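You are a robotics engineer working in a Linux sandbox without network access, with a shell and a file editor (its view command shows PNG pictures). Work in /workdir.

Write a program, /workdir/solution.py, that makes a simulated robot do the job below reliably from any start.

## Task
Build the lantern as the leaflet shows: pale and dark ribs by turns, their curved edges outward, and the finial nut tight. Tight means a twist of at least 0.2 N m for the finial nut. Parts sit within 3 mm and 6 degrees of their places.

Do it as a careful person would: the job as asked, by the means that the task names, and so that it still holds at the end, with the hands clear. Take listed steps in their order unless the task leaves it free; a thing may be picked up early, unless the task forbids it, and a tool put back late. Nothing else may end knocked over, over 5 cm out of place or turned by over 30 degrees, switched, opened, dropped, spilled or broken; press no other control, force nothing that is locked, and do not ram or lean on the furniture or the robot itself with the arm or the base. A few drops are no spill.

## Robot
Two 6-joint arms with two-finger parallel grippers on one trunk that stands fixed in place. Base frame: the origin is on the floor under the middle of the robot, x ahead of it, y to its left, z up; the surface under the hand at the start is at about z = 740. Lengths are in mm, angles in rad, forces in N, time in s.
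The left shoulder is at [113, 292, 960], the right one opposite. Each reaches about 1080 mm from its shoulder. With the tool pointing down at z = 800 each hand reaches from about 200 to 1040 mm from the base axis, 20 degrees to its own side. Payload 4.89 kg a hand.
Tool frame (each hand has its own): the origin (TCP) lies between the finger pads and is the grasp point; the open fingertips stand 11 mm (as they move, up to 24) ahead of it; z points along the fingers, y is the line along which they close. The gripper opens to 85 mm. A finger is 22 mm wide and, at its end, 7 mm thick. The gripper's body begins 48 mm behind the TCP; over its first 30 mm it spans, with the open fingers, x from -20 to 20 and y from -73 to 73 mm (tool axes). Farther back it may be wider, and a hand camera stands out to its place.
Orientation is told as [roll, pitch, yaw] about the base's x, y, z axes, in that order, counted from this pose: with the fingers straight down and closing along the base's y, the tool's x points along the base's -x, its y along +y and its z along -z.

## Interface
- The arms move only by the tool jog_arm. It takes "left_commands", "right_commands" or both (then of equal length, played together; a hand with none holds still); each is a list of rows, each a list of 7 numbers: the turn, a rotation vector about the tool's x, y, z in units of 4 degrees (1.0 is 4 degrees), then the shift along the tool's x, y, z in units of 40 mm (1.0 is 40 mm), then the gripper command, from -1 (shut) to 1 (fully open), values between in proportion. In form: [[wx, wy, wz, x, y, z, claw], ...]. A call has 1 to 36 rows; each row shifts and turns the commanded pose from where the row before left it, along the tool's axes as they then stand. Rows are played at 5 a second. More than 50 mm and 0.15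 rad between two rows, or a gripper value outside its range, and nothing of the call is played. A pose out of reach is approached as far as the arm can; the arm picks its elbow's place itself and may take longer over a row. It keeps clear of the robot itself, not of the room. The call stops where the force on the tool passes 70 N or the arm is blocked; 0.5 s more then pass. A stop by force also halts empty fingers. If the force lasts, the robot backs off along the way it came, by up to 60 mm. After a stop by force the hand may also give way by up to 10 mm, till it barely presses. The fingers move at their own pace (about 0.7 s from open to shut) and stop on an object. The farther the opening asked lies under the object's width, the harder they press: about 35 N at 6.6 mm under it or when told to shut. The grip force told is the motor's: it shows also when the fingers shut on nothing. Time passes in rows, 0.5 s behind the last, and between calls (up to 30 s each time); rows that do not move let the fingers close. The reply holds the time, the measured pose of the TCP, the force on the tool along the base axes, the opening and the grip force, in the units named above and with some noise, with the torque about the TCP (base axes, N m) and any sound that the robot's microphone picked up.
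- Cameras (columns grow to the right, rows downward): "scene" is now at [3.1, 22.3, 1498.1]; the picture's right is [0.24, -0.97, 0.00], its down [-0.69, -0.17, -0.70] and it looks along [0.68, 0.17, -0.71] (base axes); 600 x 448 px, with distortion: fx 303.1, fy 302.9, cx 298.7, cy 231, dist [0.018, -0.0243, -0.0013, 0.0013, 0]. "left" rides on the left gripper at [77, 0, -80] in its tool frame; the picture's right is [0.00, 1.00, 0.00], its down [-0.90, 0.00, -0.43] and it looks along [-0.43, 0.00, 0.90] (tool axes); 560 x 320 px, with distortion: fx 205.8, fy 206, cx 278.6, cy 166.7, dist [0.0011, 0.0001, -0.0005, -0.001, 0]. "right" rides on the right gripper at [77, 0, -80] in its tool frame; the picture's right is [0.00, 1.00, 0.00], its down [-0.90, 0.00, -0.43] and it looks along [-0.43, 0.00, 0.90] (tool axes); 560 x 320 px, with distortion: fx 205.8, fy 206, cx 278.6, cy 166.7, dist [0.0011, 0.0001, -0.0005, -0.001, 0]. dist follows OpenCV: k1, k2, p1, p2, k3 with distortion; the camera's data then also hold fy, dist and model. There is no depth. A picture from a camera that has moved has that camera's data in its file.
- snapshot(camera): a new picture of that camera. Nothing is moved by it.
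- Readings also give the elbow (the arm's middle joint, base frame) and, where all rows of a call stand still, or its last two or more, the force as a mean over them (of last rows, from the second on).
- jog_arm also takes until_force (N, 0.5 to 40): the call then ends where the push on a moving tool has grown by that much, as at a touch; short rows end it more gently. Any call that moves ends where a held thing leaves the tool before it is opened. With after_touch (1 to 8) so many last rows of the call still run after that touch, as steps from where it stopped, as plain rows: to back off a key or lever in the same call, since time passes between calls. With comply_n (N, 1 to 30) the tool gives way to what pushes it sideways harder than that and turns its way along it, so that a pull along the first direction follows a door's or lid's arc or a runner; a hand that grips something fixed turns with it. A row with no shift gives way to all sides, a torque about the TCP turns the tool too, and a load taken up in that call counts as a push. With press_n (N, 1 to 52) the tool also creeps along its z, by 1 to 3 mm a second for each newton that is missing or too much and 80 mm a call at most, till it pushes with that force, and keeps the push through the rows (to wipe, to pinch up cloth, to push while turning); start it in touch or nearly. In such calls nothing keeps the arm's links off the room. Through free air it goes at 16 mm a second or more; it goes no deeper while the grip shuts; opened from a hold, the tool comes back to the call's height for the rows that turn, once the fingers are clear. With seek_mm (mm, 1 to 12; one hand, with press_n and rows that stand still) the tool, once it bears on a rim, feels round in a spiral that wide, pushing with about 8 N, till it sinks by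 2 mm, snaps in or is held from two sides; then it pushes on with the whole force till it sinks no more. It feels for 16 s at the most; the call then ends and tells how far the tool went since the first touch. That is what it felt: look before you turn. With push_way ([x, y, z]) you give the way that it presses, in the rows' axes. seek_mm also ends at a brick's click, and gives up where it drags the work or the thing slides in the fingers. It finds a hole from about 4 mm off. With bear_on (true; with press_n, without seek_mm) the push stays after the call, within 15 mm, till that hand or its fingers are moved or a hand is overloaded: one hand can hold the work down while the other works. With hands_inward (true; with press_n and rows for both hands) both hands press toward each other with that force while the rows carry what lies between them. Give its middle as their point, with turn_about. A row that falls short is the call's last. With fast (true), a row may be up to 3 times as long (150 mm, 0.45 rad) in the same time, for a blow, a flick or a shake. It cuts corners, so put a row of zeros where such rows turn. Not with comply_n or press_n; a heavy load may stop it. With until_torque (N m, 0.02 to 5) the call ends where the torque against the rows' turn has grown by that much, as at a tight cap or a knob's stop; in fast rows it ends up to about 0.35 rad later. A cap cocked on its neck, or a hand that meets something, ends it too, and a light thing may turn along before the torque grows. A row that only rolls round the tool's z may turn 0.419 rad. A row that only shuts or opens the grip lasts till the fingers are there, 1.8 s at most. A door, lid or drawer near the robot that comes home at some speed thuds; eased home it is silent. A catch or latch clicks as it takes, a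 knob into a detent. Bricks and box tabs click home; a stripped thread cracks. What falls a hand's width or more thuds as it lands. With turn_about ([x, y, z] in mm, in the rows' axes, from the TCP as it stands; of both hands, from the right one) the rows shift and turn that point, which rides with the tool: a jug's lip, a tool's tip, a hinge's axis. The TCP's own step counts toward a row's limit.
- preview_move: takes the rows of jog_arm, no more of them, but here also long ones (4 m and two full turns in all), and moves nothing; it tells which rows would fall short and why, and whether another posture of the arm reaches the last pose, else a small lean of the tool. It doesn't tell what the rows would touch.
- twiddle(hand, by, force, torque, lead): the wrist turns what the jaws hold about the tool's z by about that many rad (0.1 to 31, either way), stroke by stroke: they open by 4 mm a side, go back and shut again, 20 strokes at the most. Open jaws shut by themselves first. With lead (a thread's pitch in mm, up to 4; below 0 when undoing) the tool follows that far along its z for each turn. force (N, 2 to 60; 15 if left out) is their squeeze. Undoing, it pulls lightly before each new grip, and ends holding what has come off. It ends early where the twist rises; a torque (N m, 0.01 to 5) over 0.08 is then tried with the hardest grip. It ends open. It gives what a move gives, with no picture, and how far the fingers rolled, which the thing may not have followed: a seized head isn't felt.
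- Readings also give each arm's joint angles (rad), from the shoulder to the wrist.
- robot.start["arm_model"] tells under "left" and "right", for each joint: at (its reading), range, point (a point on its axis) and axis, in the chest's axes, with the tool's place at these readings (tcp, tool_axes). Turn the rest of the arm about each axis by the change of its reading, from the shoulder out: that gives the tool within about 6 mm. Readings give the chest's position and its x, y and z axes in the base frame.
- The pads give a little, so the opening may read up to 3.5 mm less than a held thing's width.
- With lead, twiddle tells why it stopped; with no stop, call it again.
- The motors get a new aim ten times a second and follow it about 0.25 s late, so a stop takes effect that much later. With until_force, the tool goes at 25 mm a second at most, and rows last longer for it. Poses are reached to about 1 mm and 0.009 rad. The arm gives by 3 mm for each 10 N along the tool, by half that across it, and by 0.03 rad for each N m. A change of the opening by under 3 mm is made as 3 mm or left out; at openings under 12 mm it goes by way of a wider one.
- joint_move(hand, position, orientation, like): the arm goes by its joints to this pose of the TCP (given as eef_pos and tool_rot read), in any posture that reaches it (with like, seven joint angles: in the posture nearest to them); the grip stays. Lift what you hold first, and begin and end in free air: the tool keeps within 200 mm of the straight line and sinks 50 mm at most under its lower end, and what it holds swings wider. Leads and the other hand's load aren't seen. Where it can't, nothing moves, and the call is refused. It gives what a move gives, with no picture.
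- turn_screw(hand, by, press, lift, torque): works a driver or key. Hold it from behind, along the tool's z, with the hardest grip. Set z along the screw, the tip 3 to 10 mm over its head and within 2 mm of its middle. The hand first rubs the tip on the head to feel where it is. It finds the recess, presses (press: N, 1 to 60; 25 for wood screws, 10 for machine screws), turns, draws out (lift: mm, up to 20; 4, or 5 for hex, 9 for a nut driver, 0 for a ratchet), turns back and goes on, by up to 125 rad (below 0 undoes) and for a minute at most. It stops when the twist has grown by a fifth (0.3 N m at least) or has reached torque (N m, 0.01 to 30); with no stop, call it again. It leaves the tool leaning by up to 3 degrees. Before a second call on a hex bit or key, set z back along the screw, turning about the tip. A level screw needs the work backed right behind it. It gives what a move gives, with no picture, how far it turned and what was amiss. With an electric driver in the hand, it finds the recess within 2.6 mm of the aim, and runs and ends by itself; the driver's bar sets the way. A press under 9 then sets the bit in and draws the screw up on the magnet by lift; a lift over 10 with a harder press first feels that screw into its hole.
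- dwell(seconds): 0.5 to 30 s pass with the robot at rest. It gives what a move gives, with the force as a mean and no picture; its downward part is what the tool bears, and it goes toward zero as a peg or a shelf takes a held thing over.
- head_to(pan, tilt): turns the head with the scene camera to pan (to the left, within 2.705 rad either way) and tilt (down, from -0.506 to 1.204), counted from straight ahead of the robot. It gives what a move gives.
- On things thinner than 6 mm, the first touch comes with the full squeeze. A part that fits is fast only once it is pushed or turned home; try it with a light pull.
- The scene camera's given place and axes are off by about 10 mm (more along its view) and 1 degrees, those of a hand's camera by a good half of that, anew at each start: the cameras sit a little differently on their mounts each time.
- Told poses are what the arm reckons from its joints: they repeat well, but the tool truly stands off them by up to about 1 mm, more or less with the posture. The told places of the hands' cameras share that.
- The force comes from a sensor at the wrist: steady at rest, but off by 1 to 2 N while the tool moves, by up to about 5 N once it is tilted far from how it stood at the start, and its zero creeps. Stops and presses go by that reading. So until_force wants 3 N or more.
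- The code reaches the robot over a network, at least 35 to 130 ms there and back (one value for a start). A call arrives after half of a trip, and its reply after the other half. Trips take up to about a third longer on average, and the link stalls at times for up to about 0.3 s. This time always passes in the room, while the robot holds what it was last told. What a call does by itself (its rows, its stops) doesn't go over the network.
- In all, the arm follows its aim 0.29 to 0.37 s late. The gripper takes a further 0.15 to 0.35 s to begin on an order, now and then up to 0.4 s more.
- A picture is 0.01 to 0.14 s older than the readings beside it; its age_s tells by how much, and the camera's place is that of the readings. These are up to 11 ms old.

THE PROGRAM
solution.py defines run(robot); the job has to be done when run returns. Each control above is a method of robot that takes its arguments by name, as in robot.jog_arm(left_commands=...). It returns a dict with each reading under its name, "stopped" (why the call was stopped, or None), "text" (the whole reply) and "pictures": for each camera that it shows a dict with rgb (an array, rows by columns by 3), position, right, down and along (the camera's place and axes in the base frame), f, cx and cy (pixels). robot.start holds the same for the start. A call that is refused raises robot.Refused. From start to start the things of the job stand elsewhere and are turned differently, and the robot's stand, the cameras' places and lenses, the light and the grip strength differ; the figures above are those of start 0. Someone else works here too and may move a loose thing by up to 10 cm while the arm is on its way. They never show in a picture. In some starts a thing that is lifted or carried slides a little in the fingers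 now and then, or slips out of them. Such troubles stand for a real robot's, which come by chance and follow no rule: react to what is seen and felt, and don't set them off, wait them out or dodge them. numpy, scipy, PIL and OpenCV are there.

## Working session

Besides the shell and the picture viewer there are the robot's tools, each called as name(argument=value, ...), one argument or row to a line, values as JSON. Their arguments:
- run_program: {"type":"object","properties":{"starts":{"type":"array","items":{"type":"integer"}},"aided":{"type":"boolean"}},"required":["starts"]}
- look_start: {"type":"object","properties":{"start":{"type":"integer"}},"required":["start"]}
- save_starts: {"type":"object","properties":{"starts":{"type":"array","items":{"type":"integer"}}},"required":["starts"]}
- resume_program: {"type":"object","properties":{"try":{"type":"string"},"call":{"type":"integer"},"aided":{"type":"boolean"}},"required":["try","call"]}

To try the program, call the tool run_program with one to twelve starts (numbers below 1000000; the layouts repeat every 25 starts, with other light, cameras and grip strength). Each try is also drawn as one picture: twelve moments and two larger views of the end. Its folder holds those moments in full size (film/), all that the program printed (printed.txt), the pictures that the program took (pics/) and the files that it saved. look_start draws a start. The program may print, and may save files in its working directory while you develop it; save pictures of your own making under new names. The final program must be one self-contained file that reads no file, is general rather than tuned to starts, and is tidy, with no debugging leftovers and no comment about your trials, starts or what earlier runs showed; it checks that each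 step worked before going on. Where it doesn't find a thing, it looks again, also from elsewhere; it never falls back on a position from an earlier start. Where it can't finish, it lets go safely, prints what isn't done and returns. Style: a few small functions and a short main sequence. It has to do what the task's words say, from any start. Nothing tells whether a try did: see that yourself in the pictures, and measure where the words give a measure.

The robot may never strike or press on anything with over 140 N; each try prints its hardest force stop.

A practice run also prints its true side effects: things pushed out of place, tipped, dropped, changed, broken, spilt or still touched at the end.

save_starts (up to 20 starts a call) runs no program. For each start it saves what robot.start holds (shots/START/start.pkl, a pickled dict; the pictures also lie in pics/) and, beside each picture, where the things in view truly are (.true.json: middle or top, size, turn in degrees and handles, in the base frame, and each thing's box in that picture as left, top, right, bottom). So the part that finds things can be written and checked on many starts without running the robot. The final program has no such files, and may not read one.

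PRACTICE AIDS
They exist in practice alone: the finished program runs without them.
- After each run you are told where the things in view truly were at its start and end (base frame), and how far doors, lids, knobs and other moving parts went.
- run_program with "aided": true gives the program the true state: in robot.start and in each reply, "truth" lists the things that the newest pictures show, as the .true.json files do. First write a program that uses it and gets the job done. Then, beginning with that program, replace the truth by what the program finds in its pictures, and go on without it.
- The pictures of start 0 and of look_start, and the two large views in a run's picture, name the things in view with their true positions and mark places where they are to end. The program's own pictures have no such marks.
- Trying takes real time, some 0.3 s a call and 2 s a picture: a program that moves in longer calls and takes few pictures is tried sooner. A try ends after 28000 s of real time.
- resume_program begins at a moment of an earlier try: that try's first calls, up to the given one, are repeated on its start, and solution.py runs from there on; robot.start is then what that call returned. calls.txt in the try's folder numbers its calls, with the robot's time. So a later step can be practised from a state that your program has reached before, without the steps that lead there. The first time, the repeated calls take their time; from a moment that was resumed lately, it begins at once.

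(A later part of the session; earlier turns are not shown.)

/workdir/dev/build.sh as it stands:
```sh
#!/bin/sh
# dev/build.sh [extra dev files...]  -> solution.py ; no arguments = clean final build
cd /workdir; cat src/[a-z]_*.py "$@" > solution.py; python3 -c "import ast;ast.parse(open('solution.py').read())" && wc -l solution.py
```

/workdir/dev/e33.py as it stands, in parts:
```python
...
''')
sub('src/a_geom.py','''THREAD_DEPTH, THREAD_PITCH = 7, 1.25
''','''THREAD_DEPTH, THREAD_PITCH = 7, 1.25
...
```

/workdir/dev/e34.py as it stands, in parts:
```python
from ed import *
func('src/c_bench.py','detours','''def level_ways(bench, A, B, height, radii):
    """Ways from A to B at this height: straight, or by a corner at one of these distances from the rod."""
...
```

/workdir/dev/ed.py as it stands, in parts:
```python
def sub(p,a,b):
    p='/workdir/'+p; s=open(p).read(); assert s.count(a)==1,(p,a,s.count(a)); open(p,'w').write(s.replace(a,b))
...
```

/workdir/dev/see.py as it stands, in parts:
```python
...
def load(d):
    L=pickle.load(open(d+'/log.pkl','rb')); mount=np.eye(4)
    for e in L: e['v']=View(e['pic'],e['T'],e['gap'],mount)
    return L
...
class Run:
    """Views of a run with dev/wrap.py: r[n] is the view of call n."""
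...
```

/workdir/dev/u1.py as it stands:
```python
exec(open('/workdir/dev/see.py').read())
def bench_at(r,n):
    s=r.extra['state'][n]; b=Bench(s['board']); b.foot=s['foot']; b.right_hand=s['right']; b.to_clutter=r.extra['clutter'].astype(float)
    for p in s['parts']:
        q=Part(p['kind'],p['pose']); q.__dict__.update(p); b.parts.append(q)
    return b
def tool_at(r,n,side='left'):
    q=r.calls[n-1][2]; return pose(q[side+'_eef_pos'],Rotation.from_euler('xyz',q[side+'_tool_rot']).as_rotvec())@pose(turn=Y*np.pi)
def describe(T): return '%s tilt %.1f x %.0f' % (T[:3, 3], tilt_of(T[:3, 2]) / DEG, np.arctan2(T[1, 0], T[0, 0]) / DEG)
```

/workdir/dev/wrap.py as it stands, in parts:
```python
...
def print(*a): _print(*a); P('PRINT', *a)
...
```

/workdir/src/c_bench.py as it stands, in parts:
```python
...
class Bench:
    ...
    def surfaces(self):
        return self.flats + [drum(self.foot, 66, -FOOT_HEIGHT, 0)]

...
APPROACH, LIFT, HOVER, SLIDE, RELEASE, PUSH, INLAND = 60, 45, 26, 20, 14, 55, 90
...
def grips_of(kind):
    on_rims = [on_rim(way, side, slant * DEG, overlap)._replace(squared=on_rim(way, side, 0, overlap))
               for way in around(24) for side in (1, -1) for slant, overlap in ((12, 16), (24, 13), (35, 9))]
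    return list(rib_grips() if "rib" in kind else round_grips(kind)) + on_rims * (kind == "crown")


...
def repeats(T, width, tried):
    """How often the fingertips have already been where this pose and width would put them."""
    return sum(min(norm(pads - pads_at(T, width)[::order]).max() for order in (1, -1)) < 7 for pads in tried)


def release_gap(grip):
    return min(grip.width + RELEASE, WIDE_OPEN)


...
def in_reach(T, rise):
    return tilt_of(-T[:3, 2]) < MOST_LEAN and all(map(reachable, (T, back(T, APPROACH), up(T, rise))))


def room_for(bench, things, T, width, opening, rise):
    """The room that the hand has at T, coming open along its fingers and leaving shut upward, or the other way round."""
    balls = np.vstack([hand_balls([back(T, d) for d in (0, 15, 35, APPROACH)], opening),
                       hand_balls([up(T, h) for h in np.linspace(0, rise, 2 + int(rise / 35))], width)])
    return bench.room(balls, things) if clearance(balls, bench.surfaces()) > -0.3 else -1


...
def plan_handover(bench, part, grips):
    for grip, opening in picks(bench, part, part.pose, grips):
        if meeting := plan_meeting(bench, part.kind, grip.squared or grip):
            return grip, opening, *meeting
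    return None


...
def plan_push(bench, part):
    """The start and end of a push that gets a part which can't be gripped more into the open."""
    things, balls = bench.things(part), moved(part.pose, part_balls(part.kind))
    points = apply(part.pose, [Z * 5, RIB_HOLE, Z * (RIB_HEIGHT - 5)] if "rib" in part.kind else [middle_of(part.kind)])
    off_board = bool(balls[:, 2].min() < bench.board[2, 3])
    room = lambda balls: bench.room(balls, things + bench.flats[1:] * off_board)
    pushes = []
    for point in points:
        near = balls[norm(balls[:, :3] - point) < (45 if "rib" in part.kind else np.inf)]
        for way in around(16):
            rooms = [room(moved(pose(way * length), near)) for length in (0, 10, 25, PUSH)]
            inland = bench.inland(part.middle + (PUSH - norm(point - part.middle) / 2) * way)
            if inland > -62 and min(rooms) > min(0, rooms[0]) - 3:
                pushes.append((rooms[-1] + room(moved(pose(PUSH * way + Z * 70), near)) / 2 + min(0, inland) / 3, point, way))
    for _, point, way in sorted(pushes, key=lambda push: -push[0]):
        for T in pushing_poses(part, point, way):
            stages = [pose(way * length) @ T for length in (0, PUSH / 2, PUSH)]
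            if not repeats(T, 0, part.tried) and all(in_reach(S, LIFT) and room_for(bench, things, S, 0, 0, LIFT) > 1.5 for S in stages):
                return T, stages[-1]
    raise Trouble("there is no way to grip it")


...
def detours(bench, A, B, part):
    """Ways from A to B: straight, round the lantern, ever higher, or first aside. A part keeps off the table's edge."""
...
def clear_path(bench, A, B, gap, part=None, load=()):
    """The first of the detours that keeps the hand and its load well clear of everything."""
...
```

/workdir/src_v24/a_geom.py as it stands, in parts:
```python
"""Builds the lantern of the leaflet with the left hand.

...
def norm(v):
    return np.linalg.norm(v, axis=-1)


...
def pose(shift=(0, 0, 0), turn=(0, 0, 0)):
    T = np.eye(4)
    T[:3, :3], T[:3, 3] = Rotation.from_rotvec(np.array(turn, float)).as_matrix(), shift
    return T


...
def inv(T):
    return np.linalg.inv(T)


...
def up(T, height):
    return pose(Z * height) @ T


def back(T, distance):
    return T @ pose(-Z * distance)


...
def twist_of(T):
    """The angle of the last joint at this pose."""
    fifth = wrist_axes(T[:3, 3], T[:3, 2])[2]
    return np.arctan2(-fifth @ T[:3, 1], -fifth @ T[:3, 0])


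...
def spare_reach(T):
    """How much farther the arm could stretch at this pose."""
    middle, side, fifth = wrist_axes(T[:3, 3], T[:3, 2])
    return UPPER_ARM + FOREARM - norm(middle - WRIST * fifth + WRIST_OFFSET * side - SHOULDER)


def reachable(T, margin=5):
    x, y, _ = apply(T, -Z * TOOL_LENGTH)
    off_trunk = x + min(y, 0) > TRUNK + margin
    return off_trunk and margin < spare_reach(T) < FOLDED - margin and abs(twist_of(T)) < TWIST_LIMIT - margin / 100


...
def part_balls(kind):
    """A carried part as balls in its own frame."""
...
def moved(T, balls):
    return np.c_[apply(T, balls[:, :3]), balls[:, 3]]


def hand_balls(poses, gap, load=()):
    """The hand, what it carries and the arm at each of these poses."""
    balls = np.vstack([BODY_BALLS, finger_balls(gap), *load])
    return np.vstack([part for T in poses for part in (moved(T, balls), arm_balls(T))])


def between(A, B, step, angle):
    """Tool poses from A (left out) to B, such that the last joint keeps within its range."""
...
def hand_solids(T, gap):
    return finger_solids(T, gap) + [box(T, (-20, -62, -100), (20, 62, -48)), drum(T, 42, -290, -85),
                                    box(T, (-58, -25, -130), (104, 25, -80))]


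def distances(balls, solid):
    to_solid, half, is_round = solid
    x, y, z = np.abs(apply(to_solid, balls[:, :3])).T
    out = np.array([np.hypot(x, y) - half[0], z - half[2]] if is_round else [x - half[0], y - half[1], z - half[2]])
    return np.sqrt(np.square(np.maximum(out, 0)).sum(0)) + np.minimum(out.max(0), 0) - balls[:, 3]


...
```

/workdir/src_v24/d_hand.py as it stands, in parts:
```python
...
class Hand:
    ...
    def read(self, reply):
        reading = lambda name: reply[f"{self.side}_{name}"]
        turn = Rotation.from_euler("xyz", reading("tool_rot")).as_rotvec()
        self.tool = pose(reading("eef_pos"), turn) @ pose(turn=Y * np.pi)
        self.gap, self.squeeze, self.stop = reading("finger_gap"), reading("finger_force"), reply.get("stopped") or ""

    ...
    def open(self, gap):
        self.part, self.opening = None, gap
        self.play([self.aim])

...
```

```bash
cd /workdir; cat > dev/z17.py <<'E'
exec(open('/workdir/dev/u1.py').read())
r=Run('032_start416')
b=bench_at(r,205)
p=[q for q in b.parts if q.kind=='dark rib' and q.upset][0]
grip,opening,hold,R=plan_handover(b,p,grips_of(p.kind))
print(describe(p.pose@grip.pose),describe(R))
A=up(p.pose@grip.pose,45); p.pose=A@inv(grip.pose)
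b.right_hand=hand_solids(back(R,2*APPROACH),release_gap(hold))
B=R@inv(hold.pose)@grip.pose
print(describe(A),twist_of(A),spare_reach(A)); print(describe(B),twist_of(B),spare_reach(B))
balls=moved(inv(grip.pose),part_balls(p.kind)); load=[balls,moved(pose(-SLIDE*B[2,:3]),balls)]
things=b.things(p)+b.surfaces()
room=lambda T: b.room(hand_balls([T],grip.width,load),things)
print(room(A),room(B))
try: print([describe(T) for T in clear_path(b,A,B,grip.width,p,load)])
except Trouble as t: print(t)
for k,path in enumerate(detours(b,A,B,p)):
    poses=[T for ends in zip([A]+path,path) for T in between(*ends,12,.08)]
    rs=[room(T) for T in poses]; i=int(np.argmin(rs)); ok=[reachable(T,2) for T in poses]
    if len(path)<=3 or k>=115:
        H=hand_balls([poses[i]],grip.width,load); j=int(np.argmin([distances(H,s).min() for s in things]))
        print(k,len(path),path[0][:3,3].round(),'room %.1f at %d/%d'%(rs[i],i,len(poses)),'thing',j,inv(things[j][0])[:3,3].round(),'%.1f'%distances(H,things[j]).min(),'unreachable',len(ok)-sum(ok))
E
cd dev; python3 z17.py | head -70
```

```text
[834.13 326.81 791.46] tilt 155.2 x -150 [ 650.74  168.83 1010.32] tilt 90.0 x -45
[834.13 326.81 836.46] tilt 155.2 x -150 0.39329168407016546 40.462041340169435
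[ 625.36  209.87 1021.76] tilt 175.0 x 135 -0.675892427431098 262.6277641333339
-6.858826981750269 65.33211513621168
['[834.13 266.81 836.46] tilt 155.2 x -150', '[ 804.7   272.63 1021.76] tilt 155.2 x -150', '[ 625.36  209.87 1021.76] tilt 175.0 x 135', '[ 625.36  209.87 1021.76] tilt 175.0 x 135']
0 1 [ 625.  210. 1022.] room -27.7 at 6/26 thing 28 [729. 289. 825.] -27.7 unreachable 0
1 3 [ 809.  330. 1022.] room -6.7 at 0/36 thing 11 [783. 290. 827.] -6.7 unreachable 0
30 3 [ 794.  332. 1047.] room -6.7 at 0/40 thing 11 [783. 290. 827.] -6.7 unreachable 0
59 3 [ 784.  333. 1072.] room -6.6 at 0/45 thing 11 [783. 290. 827.] -6.6 unreachable 0
60 3 [ 765.  335. 1107.] room -6.6 at 0/51 thing 11 [783. 290. 827.] -6.6 unreachable 0
61 3 [ 740.  338. 1147.] room -6.6 at 0/58 thing 11 [783. 290. 827.] -6.6 unreachable 0
62 3 [ 705.  342. 1197.] room -8.5 at 4/66 thing 28 [729. 289. 825.] -8.5 unreachable 0
63 3 [ 660.  348. 1252.] room -11.0 at 4/77 thing 28 [729. 289. 825.] -11.0 unreachable 0
```

```bash
cd /workdir; dev/build.sh; python3 - <<'E'
import ast,re,collections
src=open('solution.py').read(); tree=ast.parse(src)
used=collections.Counter()
for n in ast.walk(tree):
    if isinstance(n,ast.Name) and isinstance(n.ctx,ast.Load): used[n.id]+=1
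    if isinstance(n,ast.Attribute) and isinstance(n.ctx,ast.Load): used[n.attr]+=1
defs=set()
for n in ast.walk(tree):
    if isinstance(n,(ast.FunctionDef,ast.ClassDef)): defs.add(n.name)
    if isinstance(n,ast.Name) and isinstance(n.ctx,ast.Store): defs.add(n.id)
    if isinstance(n,ast.Attribute) and isinstance(n.ctx,ast.Store): defs.add(n.attr)
    if isinstance(n,(ast.Import,ast.ImportFrom)): defs|={(a.asname or a.name) for a in n.names}
print('unused:',sorted(d for d in defs if not used[d]))
for f in ast.walk(tree):
    if isinstance(f,ast.FunctionDef):
        names={n.id for n in ast.walk(f) if isinstance(n,ast.Name)}
        un=[a.arg for a in f.args.args if a.arg not in names and a.arg!='self']
        if un: print('unused arg',f.name,un)
L=src.split('\n'); print('longest',max(map(len,L)),'over 130:',[i+1 for i,l in enumerate(L) if len(l)>130])
print('longest functions',sorted(((f.end_lineno-f.lineno+1,f.name) for f in ast.walk(tree) if isinstance(f,ast.FunctionDef)),reverse=True)[:5])
E
grep -n -i -E 'pickle|truth|aided|[^._a-z]open\(|imwrite|debug|trial|start [0-9]|earlier|print\(' solution.py; grep -n '#' solution.py | cut -c1-170; md5sum solution.py
```

```text
1691 solution.py
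unused: ['_', '__init__', 'run']
longest 137 over 130: [1053]
longest functions [(37, 'match'), (25, 'take'), (24, 'find'), (22, 'lower'), (21, 'run')]
1224:    def open(self, gap):
1667:            print(f"The {part.kind}: {trouble}.")
1682:        print("The lantern is built and its nut is tight.")
1684:        print(f"Stopped: {trouble}. Not mounted: {', '.join(to_do)}.")
1691:        print(f"While clearing the hands: {trouble}.")
18:# The kit: radius and height of the round parts, and the height of their seats over the foot's top.
30:THREAD_CALLS = 2  # So many calls of twiddle only run the nut down.
34:# The left arm: its upright axis at shoulder height, its links and its wrist.
46:# ---------------------------------------------------------------- poses
108:# ---------------------------------------------------------------- the arm's shape and reach
212:# ---------------------------------------------------------------- things to keep clear of
261:# ---------------------------------------------------------------- what the parts look like
263:# Colours as red, green and blue over those of the wooden work surface.
272:# The range of each part's brightness, and of its green and blue tints at unit brightness.
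371:# ---------------------------------------------------------------- pictures
428:# ---------------------------------------------------------------- fitting a model's edges to pictures
550:# ---------------------------------------------------------------- searching for a part
657:# ---------------------------------------------------------------- what is where
822:# ---------------------------------------------------------------- planning grips
824:# A grip's pose is the tool's in the part's frame. One that is taken askew becomes squared as the part is lifted.
978:    if part.kind == "nut":  # It has to be turned about its axis, and only a flat surface vouches for that.
1058:# ---------------------------------------------------------------- planning paths and views
1136:# ---------------------------------------------------------------- the hands
1259:# ---------------------------------------------------------------- finding the kit and its parts
1263:SURVEY = ((-150, -30, 180), (-200, 40, 90), (0, 130, 90), (200, 40, 90), (150, -30, 0))  # Board x, y and way of looking.
1266:FELT = 0.05  # What it adds to a likeness that the hand has felt the part go down there.
1453:# ---------------------------------------------------------------- handling the parts
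1456:NEARLY_DOWN = {"puck": 7, "ring": 7, "shade": 9, "crown": 4, "roof": 6, "nut": 3}  # From here on nothing holds it up.
1480:    if not left.feel(up(left.aim, rise), 7 if screwed else 20, 15):  # A caught nut must not lift the lantern.
20e05ae14baf264a588bcee1989bdf84  solution.py
```

```bash
cd /workdir; cat > dev/e.py <<'E'
from ed import *
sub('src/c_bench.py','''            stages = [pose(way * length) @ T for length in (0, PUSH / 2, PUSH)]
            if not repeats(T, 0, part.tried) and all(in_reach(S, LIFT) and room_for(bench, things, S, 0, 0, LIFT) > 1.5 for S in stages):
''','''            stages = [pose(way * length) @ T for length in (0, PUSH / 2, PUSH)]
            if not repeats(T, 0, part.tried) and all(map(free, stages)):
''')
sub('src/c_bench.py','''    pushes = []
''','''    free = lambda T: in_reach(T, LIFT) and room_for(bench, things, T, 0, 0, LIFT) > 1.5
    pushes = []
''')
sub('src/a_geom.py','"""Builds the lantern of the leaflet with the left hand.','"""Builds the lantern of the leaflet with the left hand. The right one helps to regrip a part that has fallen over.')
E
cd dev; python3 e.py; cat > z18.py <<'E'
exec(open('/workdir/dev/u1.py').read())
r=Run('031_start410'); b=bench_at(r,sorted(r.extra['state'])[-1])
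p=[q for q in b.parts if q.kind=='nut'][0]
for P in (pose([544.,271.7,765.],X*np.pi), pose([560.,180,774.],X*np.pi)):
    p.pose,p.tried=P,[]
    try: print([describe(T) for T in plan_push(b,p)])
    except Trouble as t: print(t)
E
python3 z18.py; cd ..; dev/build.sh; python3 -c "import solution; print(solution.run)"; md5sum solution.py; cp solution.py dev/final_v25.py; cp -r src src_v25
```

```text
['[522.08 249.78 775.69] tilt 180.0 x 180', '[560.97 288.67 775.69] tilt 180.0 x 180']
['[560.   149.   784.69] tilt 180.0 x 180', '[560.   204.   784.69] tilt 180.0 x 180']
1692 solution.py
<function run at 0x7f46bd607920>
6cf5cf69ccdf5ccddbcacea8daff7369  solution.py
```

run_program(
  starts=[427,428,429,430,431,432,433,434,435,436,437,438],
)

```text
start 427: the program ran to its end; ended at 918 s after 334 calls; force stops 0; side effects: none; picture: runs/033_start427/film.png
truly, at the start (base frame, mm): battery puck middle [826.0, 383.0, 758.0], turned 94.0 degrees; lamp ring middle [438.0, 103.0, 756.0], turned -138.0 degrees; tube shade middle [1050.0, 264.0, 769.0], turned 47.0 degrees; pale rib middle [879.0, 505.0, 813.0], turned 45.0 degrees; dark rib middle [549.0, 104.0, 813.0], turned -135.0 degrees; pale rib middle [584.0, 68.0, 813.0], turned -135.0 degrees; dark rib middle [915.0, 469.0, 813.0], turned 45.0 degrees; pale rib middle [985.0, 398.0, 813.0], turned 45.0 degrees; dark rib middle [514.0, 139.0, 813.0], turned -135.0 degrees; pale rib middle [620.0, 33.0, 813.0], turned -135.0 degrees; dark rib middle [950.0, 434.0, 813.0], turned 45.0 degrees; slotted crown middle [823.0, 133.0, 760.0], turned -144.0 degrees; lantern roof middle [917.0, 221.0, 759.0], turned -59.0 degrees; finial nut middle [592.0, 288.0, 762.0], turned 39.0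 degrees; address label middle [525.0, -108.0, 815.0], turned -135.0 degrees; label feeder middle [559.0, -142.0, 777.0], turned -135.0 degrees
truly, at the end (base frame, mm): tube shade middle [728.0, 290.0, 825.0], turned 40.0 degrees; pale rib middle [730.0, 344.0, 823.0], turned 88.0 degrees; dark rib middle [689.0, 254.0, 823.0], turned -137.0 degrees; pale rib middle [726.0, 237.0, 823.0], turned -92.0 degrees; dark rib middle [765.0, 251.0, 823.0], turned -47.0 degrees; pale rib middle [782.0, 289.0, 823.0], turned -2.0 degrees; dark rib middle [692.0, 330.0, 823.0], turned 133.0 degrees; pale rib middle [675.0, 293.0, 823.0], turned 178.0 degrees; dark rib middle [768.0, 327.0, 823.0], turned 43.0 degrees; slotted crown middle [728.0, 291.0, 886.0], turned -92.0 degrees; lantern roof middle [728.0, 291.0, 907.0], turned -5.0 degrees; finial nut middle [728.0, 291.0, 930.0], turned 50.0 degrees; lantern foot middle [728.0, 291.0, 840.0], turned -137.0 degrees; lantern kit board middle [753.0, 265.0, 753.0], turned -135.0 degrees; address label middle [525.0, -108.0, 815.0], turned -135.0 degrees; label feeder middle [559.0, -142.0, 777.0], turned -135.0 degrees
The lantern is built and its nut is tight.

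start 428: the program ran to its end; ended at 842 s after 317 calls; force stops 0; side effects: none; picture: runs/033_start428/film.png
truly, at the start (base frame, mm): battery puck middle [894.0, 368.0, 758.0], turned 136.0 degrees; lamp ring middle [620.0, 151.0, 756.0], turned 148.0 degrees; tube shade middle [935.0, 303.0, 799.0], turned -140.0 degrees; pale rib middle [879.0, 505.0, 813.0], turned 45.0 degrees; dark rib middle [549.0, 104.0, 813.0], turned -135.0 degrees; pale rib middle [584.0, 68.0, 813.0], turned -135.0 degrees; dark rib middle [915.0, 469.0, 813.0], turned 45.0 degrees; pale rib middle [985.0, 398.0, 813.0], turned 45.0 degrees; dark rib middle [514.0, 139.0, 813.0], turned -135.0 degrees; pale rib middle [620.0, 33.0, 813.0], turned -135.0 degrees; dark rib middle [950.0, 434.0, 813.0], turned 45.0 degrees; slotted crown middle [752.0, 80.0, 760.0], turned 117.0 degrees; lantern roof middle [919.0, 179.0, 751.0], turned -108.0 degrees; finial nut middle [540.0, 271.0, 752.0], turned 169.0 degrees; address label middle [525.0, -108.0, 815.0], turned -135.0 degrees; label feeder middle [559.0, -142.0, 777.0], turned -135.0 degrees
truly, at the end (base frame, mm): tube shade middle [727.0, 290.0, 825.0], turned -143.0 degrees; pale rib middle [728.0, 344.0, 823.0], turned 90.0 degrees; dark rib middle [690.0, 252.0, 823.0], turned -135.0 degrees; pale rib middle [727.0, 237.0, 823.0], turned -90.0 degrees; dark rib middle [765.0, 252.0, 823.0], turned -45.0 degrees; dark rib middle [690.0, 328.0, 823.0], turned 135.0 degrees; pale rib middle [674.0, 290.0, 823.0], turned 180.0 degrees; dark rib middle [765.0, 328.0, 823.0], turned 45.0 degrees; slotted crown middle [728.0, 290.0, 886.0], turned 135.0 degrees; lantern roof middle [728.0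, 290.0, 907.0], turned -110.0 degrees; finial nut middle [728.0, 290.0, 930.0], turned -177.0 degrees; lantern foot middle [728.0, 290.0, 840.0], turned -135.0 degrees; lantern kit board middle [753.0, 265.0, 753.0], turned -135.0 degrees; address label middle [525.0, -108.0, 815.0], turned -135.0 degrees; label feeder middle [559.0, -142.0, 777.0], turned -135.0 degrees
The lantern is built and its nut is tight.

start 429: the program ran to its end; ended at 900 s after 329 calls; force stops 0; side effects: none; picture: runs/033_start429/film.png
truly, at the start (base frame, mm): battery puck middle [863.0, 423.0, 758.0], turned 130.0 degrees; lamp ring middle [612.0, 338.0, 752.0], turned 178.0 degrees; tube shade middle [931.0, 349.0, 799.0], turned -21.0 degrees; pale rib middle [879.0, 505.0, 813.0], turned 45.0 degrees; dark rib middle [549.0, 104.0, 813.0], turned -135.0 degrees; pale rib middle [584.0, 68.0, 813.0], turned -135.0 degrees; dark rib middle [915.0, 469.0, 813.0], turned 45.0 degrees; pale rib middle [985.0, 398.0, 813.0], turned 45.0 degrees; dark rib middle [514.0, 139.0, 813.0], turned -135.0 degrees; pale rib middle [620.0, 33.0, 813.0], turned -135.0 degrees; dark rib middle [950.0, 434.0, 813.0], turned 45.0 degrees; slotted crown middle [771.0, 42.0, 757.0], turned -56.0 degrees; lantern roof middle [893.0, 178.0, 757.0], turned 57.0 degrees; finial nut middle [525.0, 220.0, 762.0], turned 104.0 degrees; address label middle [525.0, -108.0, 815.0], turned -135.0 degrees; label feeder middle [559.0, -142.0, 777.0], turned -135.0 degrees
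truly, at the end (base frame, mm): tube shade middle [726.0, 289.0, 825.0], turned -6.0 degrees; pale rib middle [727.0, 343.0, 823.0], turned 92.0 degrees; dark rib middle [691.0, 250.0, 823.0], turned -134.0 degrees; pale rib middle [729.0, 236.0, 823.0], turned -89.0 degrees; dark rib middle [766.0, 252.0, 823.0], turned -44.0 degrees; pale rib middle [781.0, 290.0, 823.0], turned 1.0 degrees; dark rib middle [689.0, 326.0, 823.0], turned 136.0 degrees; pale rib middle [674.0, 288.0, 823.0], turned -179.0 degrees; slotted crown middle [728.0, 289.0, 886.0], turned 1.0 degrees; lantern roof middle [728.0, 289.0, 907.0], turned 103.0 degrees; finial nut middle [728.0, 289.0, 930.0], turned 83.0 degrees; lantern foot middle [728.0, 289.0, 840.0], turned -134.0 degrees; lantern kit board middle [753.0, 265.0, 753.0], turned -135.0 degrees; address label middle [525.0, -108.0, 815.0], turned -135.0 degrees; label feeder middle [559.0, -142.0, 777.0], turned -135.0 degrees
The lantern is built and its nut is tight.

start 430: the program ran to its end; ended at 801 s after 300 calls; force stops 0; side effects: none; picture: runs/033_start430/film.png
truly, at the start (base frame, mm): battery puck middle [851.0, 414.0, 758.0], turned -25.0 degrees; lamp ring middle [576.0, 309.0, 752.0], turned 19.0 degrees; tube shade middle [853.0, 247.0, 799.0], turned -159.0 degrees; pale rib middle [915.0, 540.0, 813.0], turned 45.0 degrees; dark rib middle [584.0, 139.0, 813.0], turned -135.0 degrees; pale rib middle [620.0, 104.0, 813.0], turned -135.0 degrees; dark rib middle [950.0, 505.0, 813.0], turned 45.0 degrees; pale rib middle [1021.0, 434.0, 813.0], turned 45.0 degrees; dark rib middle [549.0, 174.0, 813.0], turned -135.0 degrees; pale rib middle [655.0, 68.0, 813.0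], turned -135.0 degrees; dark rib middle [985.0, 469.0, 813.0], turned 45.0 degrees; slotted crown middle [744.0, 168.0, 760.0], turned -135.0 degrees; lantern roof middle [1068.0, 366.0, 758.0], turned -34.0 degrees; finial nut middle [651.0, 250.0, 762.0], turned 35.0 degrees; address label middle [561.0, -73.0, 815.0], turned -135.0 degrees; label feeder middle [595.0, -107.0, 777.0], turned -135.0 degrees
truly, at the end (base frame, mm): tube shade middle [763.0, 326.0, 825.0], turned -155.0 degrees; pale rib middle [764.0, 379.0, 823.0], turned 90.0 degrees; dark rib middle [726.0, 288.0, 823.0], turned -135.0 degrees; pale rib middle [763.0, 272.0, 823.0], turned -90.0 degrees; dark rib middle [801.0, 288.0, 823.0], turned -45.0 degrees; pale rib middle [817.0, 325.0, 823.0], turned 0.0 degrees; dark rib middle [726.0, 363.0, 823.0], turned 135.0 degrees; pale rib middle [710.0, 325.0, 823.0], turned 180.0 degrees; dark rib middle [802.0, 363.0, 823.0], turned 45.0 degrees; slotted crown middle [764.0, 325.0, 886.0], turned -135.0 degrees; lantern roof middle [763.0, 325.0, 907.0], turned -41.0 degrees; finial nut middle [764.0, 325.0, 930.0], turned 7.0 degrees; lantern foot middle [764.0, 325.0, 840.0], turned -135.0 degrees; lantern kit board middle [788.0, 301.0, 753.0], turned -135.0 degrees
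The lantern is built and its nut is tight.

start 431: the program ran to its end; ended at 896 s after 324 calls; force stops 0; side effects: none; picture: runs/033_start431/film.png
truly, at the start (base frame, mm): battery puck middle [743.0, 476.0, 755.0], turned 113.0 degrees; lamp ring middle [491.0, 24.0, 752.0], turned -144.0 degrees; tube shade middle [1055.0, 269.0, 769.0], turned -134.0 degrees; pale rib middle [879.0, 505.0, 813.0], turned 45.0 degrees; dark rib middle [549.0, 104.0, 813.0], turned -135.0 degrees; pale rib middle [584.0, 68.0, 813.0], turned -135.0 degrees; dark rib middle [915.0, 469.0, 813.0], turned 45.0 degrees; pale rib middle [985.0, 398.0, 813.0], turned 45.0 degrees; dark rib middle [514.0, 139.0, 813.0], turned -135.0 degrees; pale rib middle [620.0, 33.0, 813.0], turned -135.0 degrees; dark rib middle [950.0, 434.0, 813.0], turned 45.0 degrees; slotted crown middle [738.0, 74.0, 760.0], turned 126.0 degrees; lantern roof middle [919.0, 351.0, 761.0], turned -120.0 degrees; finial nut middle [502.0, 206.0, 762.0], turned -90.0 degrees; address label middle [525.0, -108.0, 815.0], turned -135.0 degrees; label feeder middle [559.0, -142.0, 777.0], turned -135.0 degrees
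truly, at the end (base frame, mm): tube shade middle [729.0, 290.0, 825.0], turned -163.0 degrees; pale rib middle [727.0, 344.0, 823.0], turned 91.0 degrees; dark rib middle [691.0, 252.0, 823.0], turned -134.0 degrees; pale rib middle [729.0, 237.0, 823.0], turned -89.0 degrees; dark rib middle [767.0, 253.0, 823.0], turned -44.0 degrees; pale rib middle [782.0, 292.0, 823.0], turned 1.0 degrees; dark rib middle [690.0, 328.0, 823.0], turned 136.0 degrees; pale rib middle [675.0, 290.0, 823.0], turned -179.0 degrees; dark rib middle [765.0, 329.0, 823.0], turned 46.0 degrees; slotted crown middle [728.0, 291.0, 886.0], turned 136.0 degrees; lantern roof middle [728.0, 291.0, 907.0], turned -120.0 degrees; finial nut middle [728.0, 290.0, 930.0], turned -103.0 degrees; lantern foot middle [728.0, 290.0, 840.0], turned -134.0 degrees; lantern kit board middle [753.0, 265.0, 753.0], turned -135.0 degrees; address label middle [525.0, -108.0, 815.0], turned -135.0 degrees; label feeder middle [559.0, -142.0, 777.0], turned -135.0 degrees
The lantern is built and its nut is tight.

start 432: the program ran to its end; ended at 1287 s after 478 calls; force stops 0; side effects: none; picture: runs/033_start432/film.png
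truly, at the start (base frame, mm): battery puck middle [869.0, 333.0, 758.0], turned -17.0 degrees; lamp ring middle [536.0, 188.0, 753.0], turned -173.0 degrees; tube shade middle [930.0, 265.0, 799.0], turned -135.0 degrees; pale rib middle [915.0, 469.0, 813.0], turned 45.0 degrees; dark rib middle [584.0, 68.0, 813.0], turned -135.0 degrees; pale rib middle [620.0, 33.0, 813.0], turned -135.0 degrees; dark rib middle [950.0, 434.0, 813.0], turned 45.0 degrees; pale rib middle [1021.0, 363.0, 813.0], turned 45.0 degrees; dark rib middle [549.0, 104.0, 813.0], turned -135.0 degrees; pale rib middle [655.0, -2.0, 813.0], turned -135.0 degrees; dark rib middle [985.0, 398.0, 813.0], turned 45.0 degrees; slotted crown middle [884.0, 109.0, 758.0], turned 31.0 degrees; lantern roof middle [1055.0, 274.0, 757.0], turned -103.0 degrees; finial nut middle [657.0, 165.0, 762.0], turned 105.0 degrees; address label middle [561.0, -144.0, 815.0], turned -135.0 degrees; label feeder middle [595.0, -177.0, 777.0], turned -135.0 degrees
truly, at the end (base frame, mm): tube shade middle [763.0, 255.0, 825.0], turned -127.0 degrees; pale rib middle [763.0, 308.0, 823.0], turned 90.0 degrees; dark rib middle [726.0, 217.0, 823.0], turned -135.0 degrees; pale rib middle [763.0, 201.0, 823.0], turned -90.0 degrees; dark rib middle [801.0, 217.0, 823.0], turned -45.0 degrees; pale rib middle [817.0, 255.0, 823.0], turned 0.0 degrees; dark rib middle [725.0, 293.0, 823.0], turned 135.0 degrees; pale rib middle [710.0, 255.0, 823.0], turned -180.0 degrees; slotted crown middle [763.0, 255.0, 886.0], turned 45.0 degrees; lantern roof middle [763.0, 255.0, 907.0], turned -66.0 degrees; finial nut middle [763.0, 255.0, 930.0], turned 81.0 degrees; lantern foot middle [763.0, 255.0, 840.0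], turned -135.0 degrees; lantern kit board middle [788.0, 230.0, 753.0], turned -135.0 degrees; address label middle [561.0, -144.0, 815.0], turned -135.0 degrees; label feeder middle [595.0, -177.0, 777.0], turned -135.0 degrees
The pale rib: it slipped out of the fingers.
The pale rib: the fingers didn't shut on it.
The dark rib: it slipped out of the fingers.
The dark rib: the right hand was held up.
The dark rib: it slipped out of the fingers.
The lantern is built and its nut is tight.

start 433: the program ran to its end; ended at 879 s after 317 calls; force stops 0; side effects: none; picture: runs/033_start433/film.png
truly, at the start (base frame, mm): battery puck middle [883.0, 432.0, 758.0], turned 130.0 degrees; lamp ring middle [723.0, 517.0, 753.0], turned 134.0 degrees; tube shade middle [1093.0, 415.0, 789.0], turned -167.0 degrees; pale rib middle [879.0, 575.0, 813.0], turned 45.0 degrees; dark rib middle [549.0, 174.0, 813.0], turned -135.0 degrees; pale rib middle [584.0, 139.0, 813.0], turned -135.0 degrees; dark rib middle [915.0, 540.0, 813.0], turned 45.0 degrees; pale rib middle [985.0, 469.0, 813.0], turned 45.0 degrees; dark rib middle [514.0, 210.0, 813.0], turned -135.0 degrees; pale rib middle [620.0, 104.0, 813.0], turned -135.0 degrees; dark rib middle [950.0, 505.0, 813.0], turned 45.0 degrees; slotted crown middle [784.0, 163.0, 759.0], turned -47.0 degrees; lantern roof middle [921.0, 329.0, 761.0], turned 91.0 degrees; finial nut middle [606.0, 293.0, 762.0], turned -101.0 degrees; address label middle [525.0, -37.0, 815.0], turned -135.0 degrees; label feeder middle [559.0, -71.0, 777.0], turned -135.0 degrees
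truly, at the end (base frame, mm): tube shade middle [728.0, 361.0, 825.0], turned -170.0 degrees; pale rib middle [728.0, 414.0, 823.0], turned 91.0 degrees; dark rib middle [691.0, 322.0, 823.0], turned -134.0 degrees; pale rib middle [729.0, 307.0, 823.0], turned -90.0 degrees; dark rib middle [766.0, 323.0, 823.0], turned -44.0 degrees; dark rib middle [690.0, 398.0, 823.0], turned 135.0 degrees; pale rib middle [675.0, 360.0, 823.0], turned -179.0 degrees; dark rib middle [766.0, 398.0, 823.0], turned 46.0 degrees; slotted crown middle [728.0, 360.0, 886.0], turned 0.0 degrees; lantern roof middle [728.0, 360.0, 907.0], turned 80.0 degrees; finial nut middle [728.0, 360.0, 930.0], turned -117.0 degrees; lantern foot middle [728.0, 360.0, 840.0], turned -135.0 degrees; lantern kit board middle [753.0, 336.0, 753.0], turned -135.0 degrees
The lantern is built and its nut is tight.

start 434: the program ran to its end; ended at 1454 s after 560 calls; force stops 0; side effects: none; picture: runs/033_start434/film.png
truly, at the start (base frame, mm): battery puck middle [881.0, 407.0, 758.0], turned -27.0 degrees; lamp ring middle [660.0, 164.0, 756.0], turned 102.0 degrees; tube shade middle [1045.0, 366.0, 799.0], turned 50.0 degrees; pale rib middle [879.0, 505.0, 813.0], turned 45.0 degrees; dark rib middle [549.0, 104.0, 813.0], turned -135.0 degrees; pale rib middle [584.0, 68.0, 813.0], turned -135.0 degrees; dark rib middle [915.0, 469.0, 813.0], turned 45.0 degrees; pale rib middle [985.0, 398.0, 813.0], turned 45.0 degrees; dark rib middle [514.0, 139.0, 813.0], turned -135.0 degrees; pale rib middle [620.0, 33.0, 813.0], turned -135.0 degrees; dark rib middle [950.0, 434.0, 813.0], turned 45.0 degrees; slotted crown middle [779.0, 88.0, 760.0], turned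 -41.0 degrees; lantern roof middle [851.0, 247.0, 761.0], turned 113.0 degrees; finial nut middle [511.0, 216.0, 762.0], turned -99.0 degrees; address label middle [525.0, -108.0, 815.0], turned -135.0 degrees; label feeder middle [559.0, -142.0, 777.0], turned -135.0 degrees
truly, at the end (base frame, mm): tube shade middle [728.0, 289.0, 825.0], turned 54.0 degrees; pale rib middle [729.0, 342.0, 823.0], turned 91.0 degrees; dark rib middle [692.0, 250.0, 823.0], turned -134.0 degrees; pale rib middle [730.0, 235.0, 823.0], turned -89.0 degrees; dark rib middle [767.0, 251.0, 823.0], turned -44.0 degrees; pale rib middle [783.0, 290.0, 823.0], turned 1.0 degrees; dark rib middle [691.0, 326.0, 823.0], turned 136.0 degrees; pale rib middle [676.0, 288.0, 823.0], turned -179.0 degrees; dark rib middle [767.0, 327.0, 823.0], turned 46.0 degrees; slotted crown middle [729.0, 288.0, 886.0], turned 1.0 degrees; lantern roof middle [729.0, 289.0, 907.0], turned -163.0 degrees; finial nut middle [729.0, 289.0, 930.0], turned -114.0 degrees; lantern foot middle [729.0, 289.0, 840.0], turned -134.0 degrees; lantern kit board middle [753.0, 265.0, 753.0], turned -135.0 degrees; address label middle [525.0, -108.0, 815.0], turned -135.0 degrees; label feeder middle [559.0, -142.0, 777.0], turned -135.0 degrees
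The pale rib: it slipped out of the fingers.
The pale rib: the fingers didn't shut on it.
The pale rib: the fingers didn't shut on it.
The lantern is built and its nut is tight.

start 435: the program ran to its end; ended at 871 s after 323 calls; force stops 0; side effects: none; picture: runs/033_start435/film.png
truly, at the start (base frame, mm): battery puck middle [715.0, 449.0, 754.0], turned 168.0 degrees; lamp ring middle [639.0, 185.0, 756.0], turned 145.0 degrees; tube shade middle [884.0, 320.0, 799.0], turned 90.0 degrees; pale rib middle [879.0, 505.0, 813.0], turned 45.0 degrees; dark rib middle [549.0, 104.0, 813.0], turned -135.0 degrees; pale rib middle [584.0, 68.0, 813.0], turned -135.0 degrees; dark rib middle [915.0, 469.0, 813.0], turned 45.0 degrees; pale rib middle [985.0, 398.0, 813.0], turned 45.0 degrees; dark rib middle [514.0, 139.0, 813.0], turned -135.0 degrees; pale rib middle [620.0, 33.0, 813.0], turned -135.0 degrees; dark rib middle [950.0, 434.0, 813.0], turned 45.0 degrees; slotted crown middle [767.0, 89.0, 760.0], turned -157.0 degrees; lantern roof middle [1019.0, 274.0, 751.0], turned -37.0 degrees; finial nut middle [555.0, 262.0, 762.0], turned -81.0 degrees; address label middle [525.0, -108.0, 815.0], turned -135.0 degrees; label feeder middle [559.0, -142.0, 777.0], turned -135.0 degrees
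truly, at the end (base frame, mm): tube shade middle [727.0, 291.0, 825.0], turned 110.0 degrees; pale rib middle [727.0, 344.0, 823.0], turned 90.0 degrees; dark rib middle [690.0, 253.0, 823.0], turned -135.0 degrees; pale rib middle [728.0, 237.0, 823.0], turned -90.0 degrees; dark rib middle [765.0, 253.0, 823.0], turned -45.0 degrees; pale rib middle [781.0, 291.0, 823.0], turned 0.0 degrees; dark rib middle [689.0, 328.0, 823.0], turned 136.0 degrees; pale rib middle [674.0, 290.0, 823.0], turned -180.0 degrees; dark rib middle [765.0, 329.0, 823.0], turned 45.0 degrees; slotted crown middle [728.0, 291.0, 886.0], turned -135.0 degrees; lantern roof middle [727.0, 291.0, 907.0], turned -25.0 degrees; finial nut middle [728.0, 290.0, 930.0], turned -102.0 degrees; lantern foot middle [728.0, 290.0, 840.0], turned -135.0 degrees; lantern kit board middle [753.0, 265.0, 753.0], turned -135.0 degrees; address label middle [525.0, -108.0, 815.0], turned -135.0 degrees; label feeder middle [559.0, -142.0, 777.0], turned -135.0 degrees
The nut: the fingers didn't shut on it.
The lantern is built and its nut is tight.

start 436: the program ran to its end; ended at 1019 s after 379 calls; force stops 0; side effects: none; picture: runs/033_start436/film.png
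truly, at the start (base frame, mm): battery puck middle [806.0, 529.0, 758.0], turned -115.0 degrees; lamp ring middle [486.0, 130.0, 756.0], turned 85.0 degrees; tube shade middle [919.0, 337.0, 799.0], turned -43.0 degrees; pale rib middle [879.0, 575.0, 813.0], turned 45.0 degrees; dark rib middle [549.0, 174.0, 813.0], turned -135.0 degrees; pale rib middle [584.0, 139.0, 813.0], turned -135.0 degrees; dark rib middle [915.0, 540.0, 813.0], turned 45.0 degrees; pale rib middle [985.0, 469.0, 813.0], turned 45.0 degrees; dark rib middle [514.0, 210.0, 813.0], turned -135.0 degrees; pale rib middle [620.0, 104.0, 813.0], turned -135.0 degrees; dark rib middle [950.0, 505.0, 813.0], turned 45.0 degrees; slotted crown middle [709.0, 204.0, 760.0], turned -135.0 degrees; lantern roof middle [876.0, 186.0, 751.0], turned -80.0 degrees; finial nut middle [479.0, 279.0, 754.0], turned 72.0 degrees; address label middle [525.0, -37.0, 815.0], turned -135.0 degrees; label feeder middle [559.0, -71.0, 777.0], turned -135.0 degrees
truly, at the end (base frame, mm): tube shade middle [728.0, 360.0, 825.0], turned -52.0 degrees; pale rib middle [728.0, 413.0, 823.0], turned 90.0 degrees; dark rib middle [690.0, 322.0, 823.0], turned -135.0 degrees; pale rib middle [727.0, 306.0, 823.0], turned -90.0 degrees; dark rib middle [765.0, 322.0, 823.0], turned -45.0 degrees; dark rib middle [690.0, 398.0, 823.0], turned 135.0 degrees; pale rib middle [674.0, 360.0, 823.0], turned 180.0 degrees; slotted crown middle [727.0, 360.0, 886.0], turned -135.0 degrees; lantern roof middle [727.0, 360.0, 907.0], turned -62.0 degrees; finial nut middle [728.0, 360.0, 930.0], turned 101.0 degrees; lantern foot middle [728.0, 360.0, 840.0], turned -135.0 degrees; lantern kit board middle [753.0,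 336.0, 753.0], turned -135.0 degrees
The shade: it slipped out of the fingers.
The nut: it isn't where it was seen.
The lantern is built and its nut is tight.

start 437: the program ran to its end; ended at 988 s after 371 calls; force stops 0; side effects: none; picture: runs/033_start437/film.png
truly, at the start (base frame, mm): battery puck middle [986.0, 494.0, 758.0], turned 92.0 degrees; lamp ring middle [835.0, 343.0, 756.0], turned -43.0 degrees; tube shade middle [797.0, 47.0, 789.0], turned -140.0 degrees; pale rib middle [879.0, 505.0, 813.0], turned 45.0 degrees; dark rib middle [549.0, 104.0, 813.0], turned -135.0 degrees; pale rib middle [584.0, 68.0, 813.0], turned -135.0 degrees; dark rib middle [915.0, 469.0, 813.0], turned 45.0 degrees; pale rib middle [985.0, 398.0, 813.0], turned 45.0 degrees; dark rib middle [514.0, 139.0, 813.0], turned -135.0 degrees; pale rib middle [620.0, 33.0, 813.0], turned -135.0 degrees; dark rib middle [950.0, 434.0, 813.0], turned 45.0 degrees; slotted crown middle [709.0, 133.0, 760.0], turned -135.0 degrees; lantern roof middle [926.0, 310.0, 761.0], turned 28.0 degrees; finial nut middle [598.0, 239.0, 762.0], turned -17.0 degrees; address label middle [525.0, -108.0, 815.0], turned -135.0 degrees; label feeder middle [559.0, -142.0, 777.0], turned -135.0 degrees
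truly, at the end (base frame, mm): tube shade middle [727.0, 290.0, 825.0], turned -106.0 degrees; pale rib middle [728.0, 344.0, 823.0], turned 90.0 degrees; dark rib middle [690.0, 253.0, 823.0], turned -135.0 degrees; pale rib middle [728.0, 237.0, 823.0], turned -90.0 degrees; dark rib middle [766.0, 253.0, 823.0], turned -45.0 degrees; pale rib middle [781.0, 290.0, 823.0], turned 0.0 degrees; dark rib middle [690.0, 328.0, 823.0], turned 135.0 degrees; pale rib middle [675.0, 290.0, 823.0], turned -180.0 degrees; slotted crown middle [728.0, 291.0, 886.0], turned -135.0 degrees; lantern roof middle [728.0, 291.0, 907.0], turned 32.0 degrees; finial nut middle [728.0, 291.0, 930.0], turned -47.0 degrees; lantern foot middle [728.0, 291.0, 840.0], turned -135.0 degrees; lantern kit board middle [753.0, 265.0, 753.0], turned -135.0 degrees; address label middle [525.0, -108.0, 815.0], turned -135.0 degrees; label feeder middle [559.0, -142.0, 777.0], turned -135.0 degrees
The pale rib: it slipped out of the fingers.
The nut: it slipped out of the fingers.
The lantern is built and its nut is tight.

start 438: the program ran to its end; ended at 980 s after 331 calls; force stops 0; side effects: none; picture: runs/033_start438/film.png
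truly, at the start (base frame, mm): battery puck middle [663.0, 395.0, 755.0], turned -180.0 degrees; lamp ring middle [468.0, 124.0, 752.0], turned -22.0 degrees; tube shade middle [1041.0, 373.0, 799.0], turned 145.0 degrees; pale rib middle [915.0, 540.0, 813.0], turned 45.0 degrees; dark rib middle [584.0, 139.0, 813.0], turned -135.0 degrees; pale rib middle [620.0, 104.0, 813.0], turned -135.0 degrees; dark rib middle [950.0, 505.0, 813.0], turned 45.0 degrees; pale rib middle [1021.0, 434.0, 813.0], turned 45.0 degrees; dark rib middle [549.0, 174.0, 813.0], turned -135.0 degrees; pale rib middle [655.0, 68.0, 813.0], turned -135.0 degrees; dark rib middle [985.0, 469.0, 813.0], turned 45.0 degrees; slotted crown middle [713.0, -12.0, 757.0], turned 52.0 degrees; lantern roof middle [948.0, 217.0, 751.0], turned 24.0 degrees; finial nut middle [588.0, 292.0, 762.0], turned 48.0 degrees; address label middle [561.0, -73.0, 815.0], turned -135.0 degrees; label feeder middle [595.0, -107.0, 777.0], turned -135.0 degrees
truly, at the end (base frame, mm): tube shade middle [763.0, 324.0, 825.0], turned 89.0 degrees; pale rib middle [764.0, 378.0, 823.0], turned 90.0 degrees; dark rib middle [726.0, 287.0, 823.0], turned -134.0 degrees; pale rib middle [764.0, 271.0, 823.0], turned -89.0 degrees; dark rib middle [802.0, 287.0, 823.0], turned -44.0 degrees; pale rib middle [818.0, 325.0, 823.0], turned 0.0 degrees; dark rib middle [726.0, 362.0, 823.0], turned 135.0 degrees; pale rib middle [711.0, 324.0, 823.0], turned -179.0 degrees; slotted crown middle [764.0, 324.0, 886.0], turned 90.0 degrees; lantern roof middle [764.0, 324.0, 907.0], turned 81.0 degrees; finial nut middle [764.0, 325.0, 930.0], turned 33.0 degrees; lantern foot middle [764.0, 325.0, 840.0], turned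 -135.0 degrees; lantern kit board middle [789.0, 300.0, 753.0], turned -135.0 degrees
The lantern is built and its nut is tight.
```

```bash
cd /workdir; md5sum solution.py runs/033_start427/solution.py; ls runs/033_start432 ; ls runs/033_start432/pics | tail -6; for d in runs/033_start*; do echo $d $(grep -c twiddle $d/calls.txt); done; grep -c . runs/033_start432/calls.txt; cat $(ls runs/033_start432/pics/*.json | tail -1) | head -c 700
```

```text
6cf5cf69ccdf5ccddbcacea8daff7369  solution.py
6cf5cf69ccdf5ccddbcacea8daff7369  runs/033_start427/solution.py
calls.txt
film
film.png
pics
printed.txt
solution.py
518_left.json
518_left.png
530_left.json
530_left.png
532_left.json
532_left.png
runs/033_start427 3
runs/033_start428 3
runs/033_start429 3
runs/033_start430 3
runs/033_start431 3
runs/033_start432 3
runs/033_start433 3
runs/033_start434 3
runs/033_start435 3
runs/033_start436 3
runs/033_start437 3
runs/033_start438 3
478
{"position": [564.8, 139.3, 1050.7], "right": [-0.5026, 0.8645, 0.0013], "down": [0.2176, 0.125, 0.968], "along": [0.8366, 0.4868, -0.251], "f": 205.8, "cx": 278.6, "cy": 166.7, "fy": 206.0, "dist": [0.0011, 0.0001, -0.0005, -0.001, 0], "model": "radial", "age_s": 0.02}
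```

```bash
cd /workdir; cat > dev/z19.py <<'E'
import glob,json,cv2,numpy as np
feet={430:(764,325),432:(763,255),433:(728,360),436:(728,360),438:(764,325)}
tiles=[]
for s in (428,429,432,433,436,437,438,434):
    fs=sorted(glob.glob('/workdir/runs/033_start%d/pics/*_left.json'%s)); fx,fy=feet.get(s,(728,290))
    def crop(f,z,half):
        c=json.load(open(f)); v=np.array([fx,fy,z])-c['position']; d=v@c['along']
        u=(c['cx']+c['f']*(v@c['right'])/d, c['cy']+c['f']*(v@c['down'])/d); h=int(c['f']*half/d)
        im=cv2.resize(cv2.getRectSubPix(cv2.imread(f[:-4]+'png'),(2*h,2*h),u),(320,320),interpolation=cv2.INTER_CUBIC)
        cv2.putText(im,'%d #%s'%(s,f.split('/')[-1][:3]),(4,18),0,.6,(0,0,255),2); return im
    # the last look at a rib in the foot: the camera aims at the rib circle, at rib height
    def aims_at_rib(f):
        c=json.load(open(f)); a=np.array(c['along'])*np.cos(.235)-np.array(c['down'])*np.sin(.235); p=np.array(c['position'])
        best=min(np.linalg.norm(np.cross(np.array([fx+50*np.cos(t),fy+50*np.sin(t),823])-p,a)) for t in np.arange(8)*np.pi/4)
        return best<9
    ribs=[f for f in fs if aims_at_rib(f)]
    tiles+= [crop(f,840,105) for f in (ribs[-2:] if len(ribs)>1 else fs[-14:-12])]
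cv2.imwrite('/workdir/v/z2.png',np.vstack([np.hstack(tiles[i:i+4]) for i in range(0,16,4)]))
E
python3 dev/z19.py
```

```text
(no output)
```

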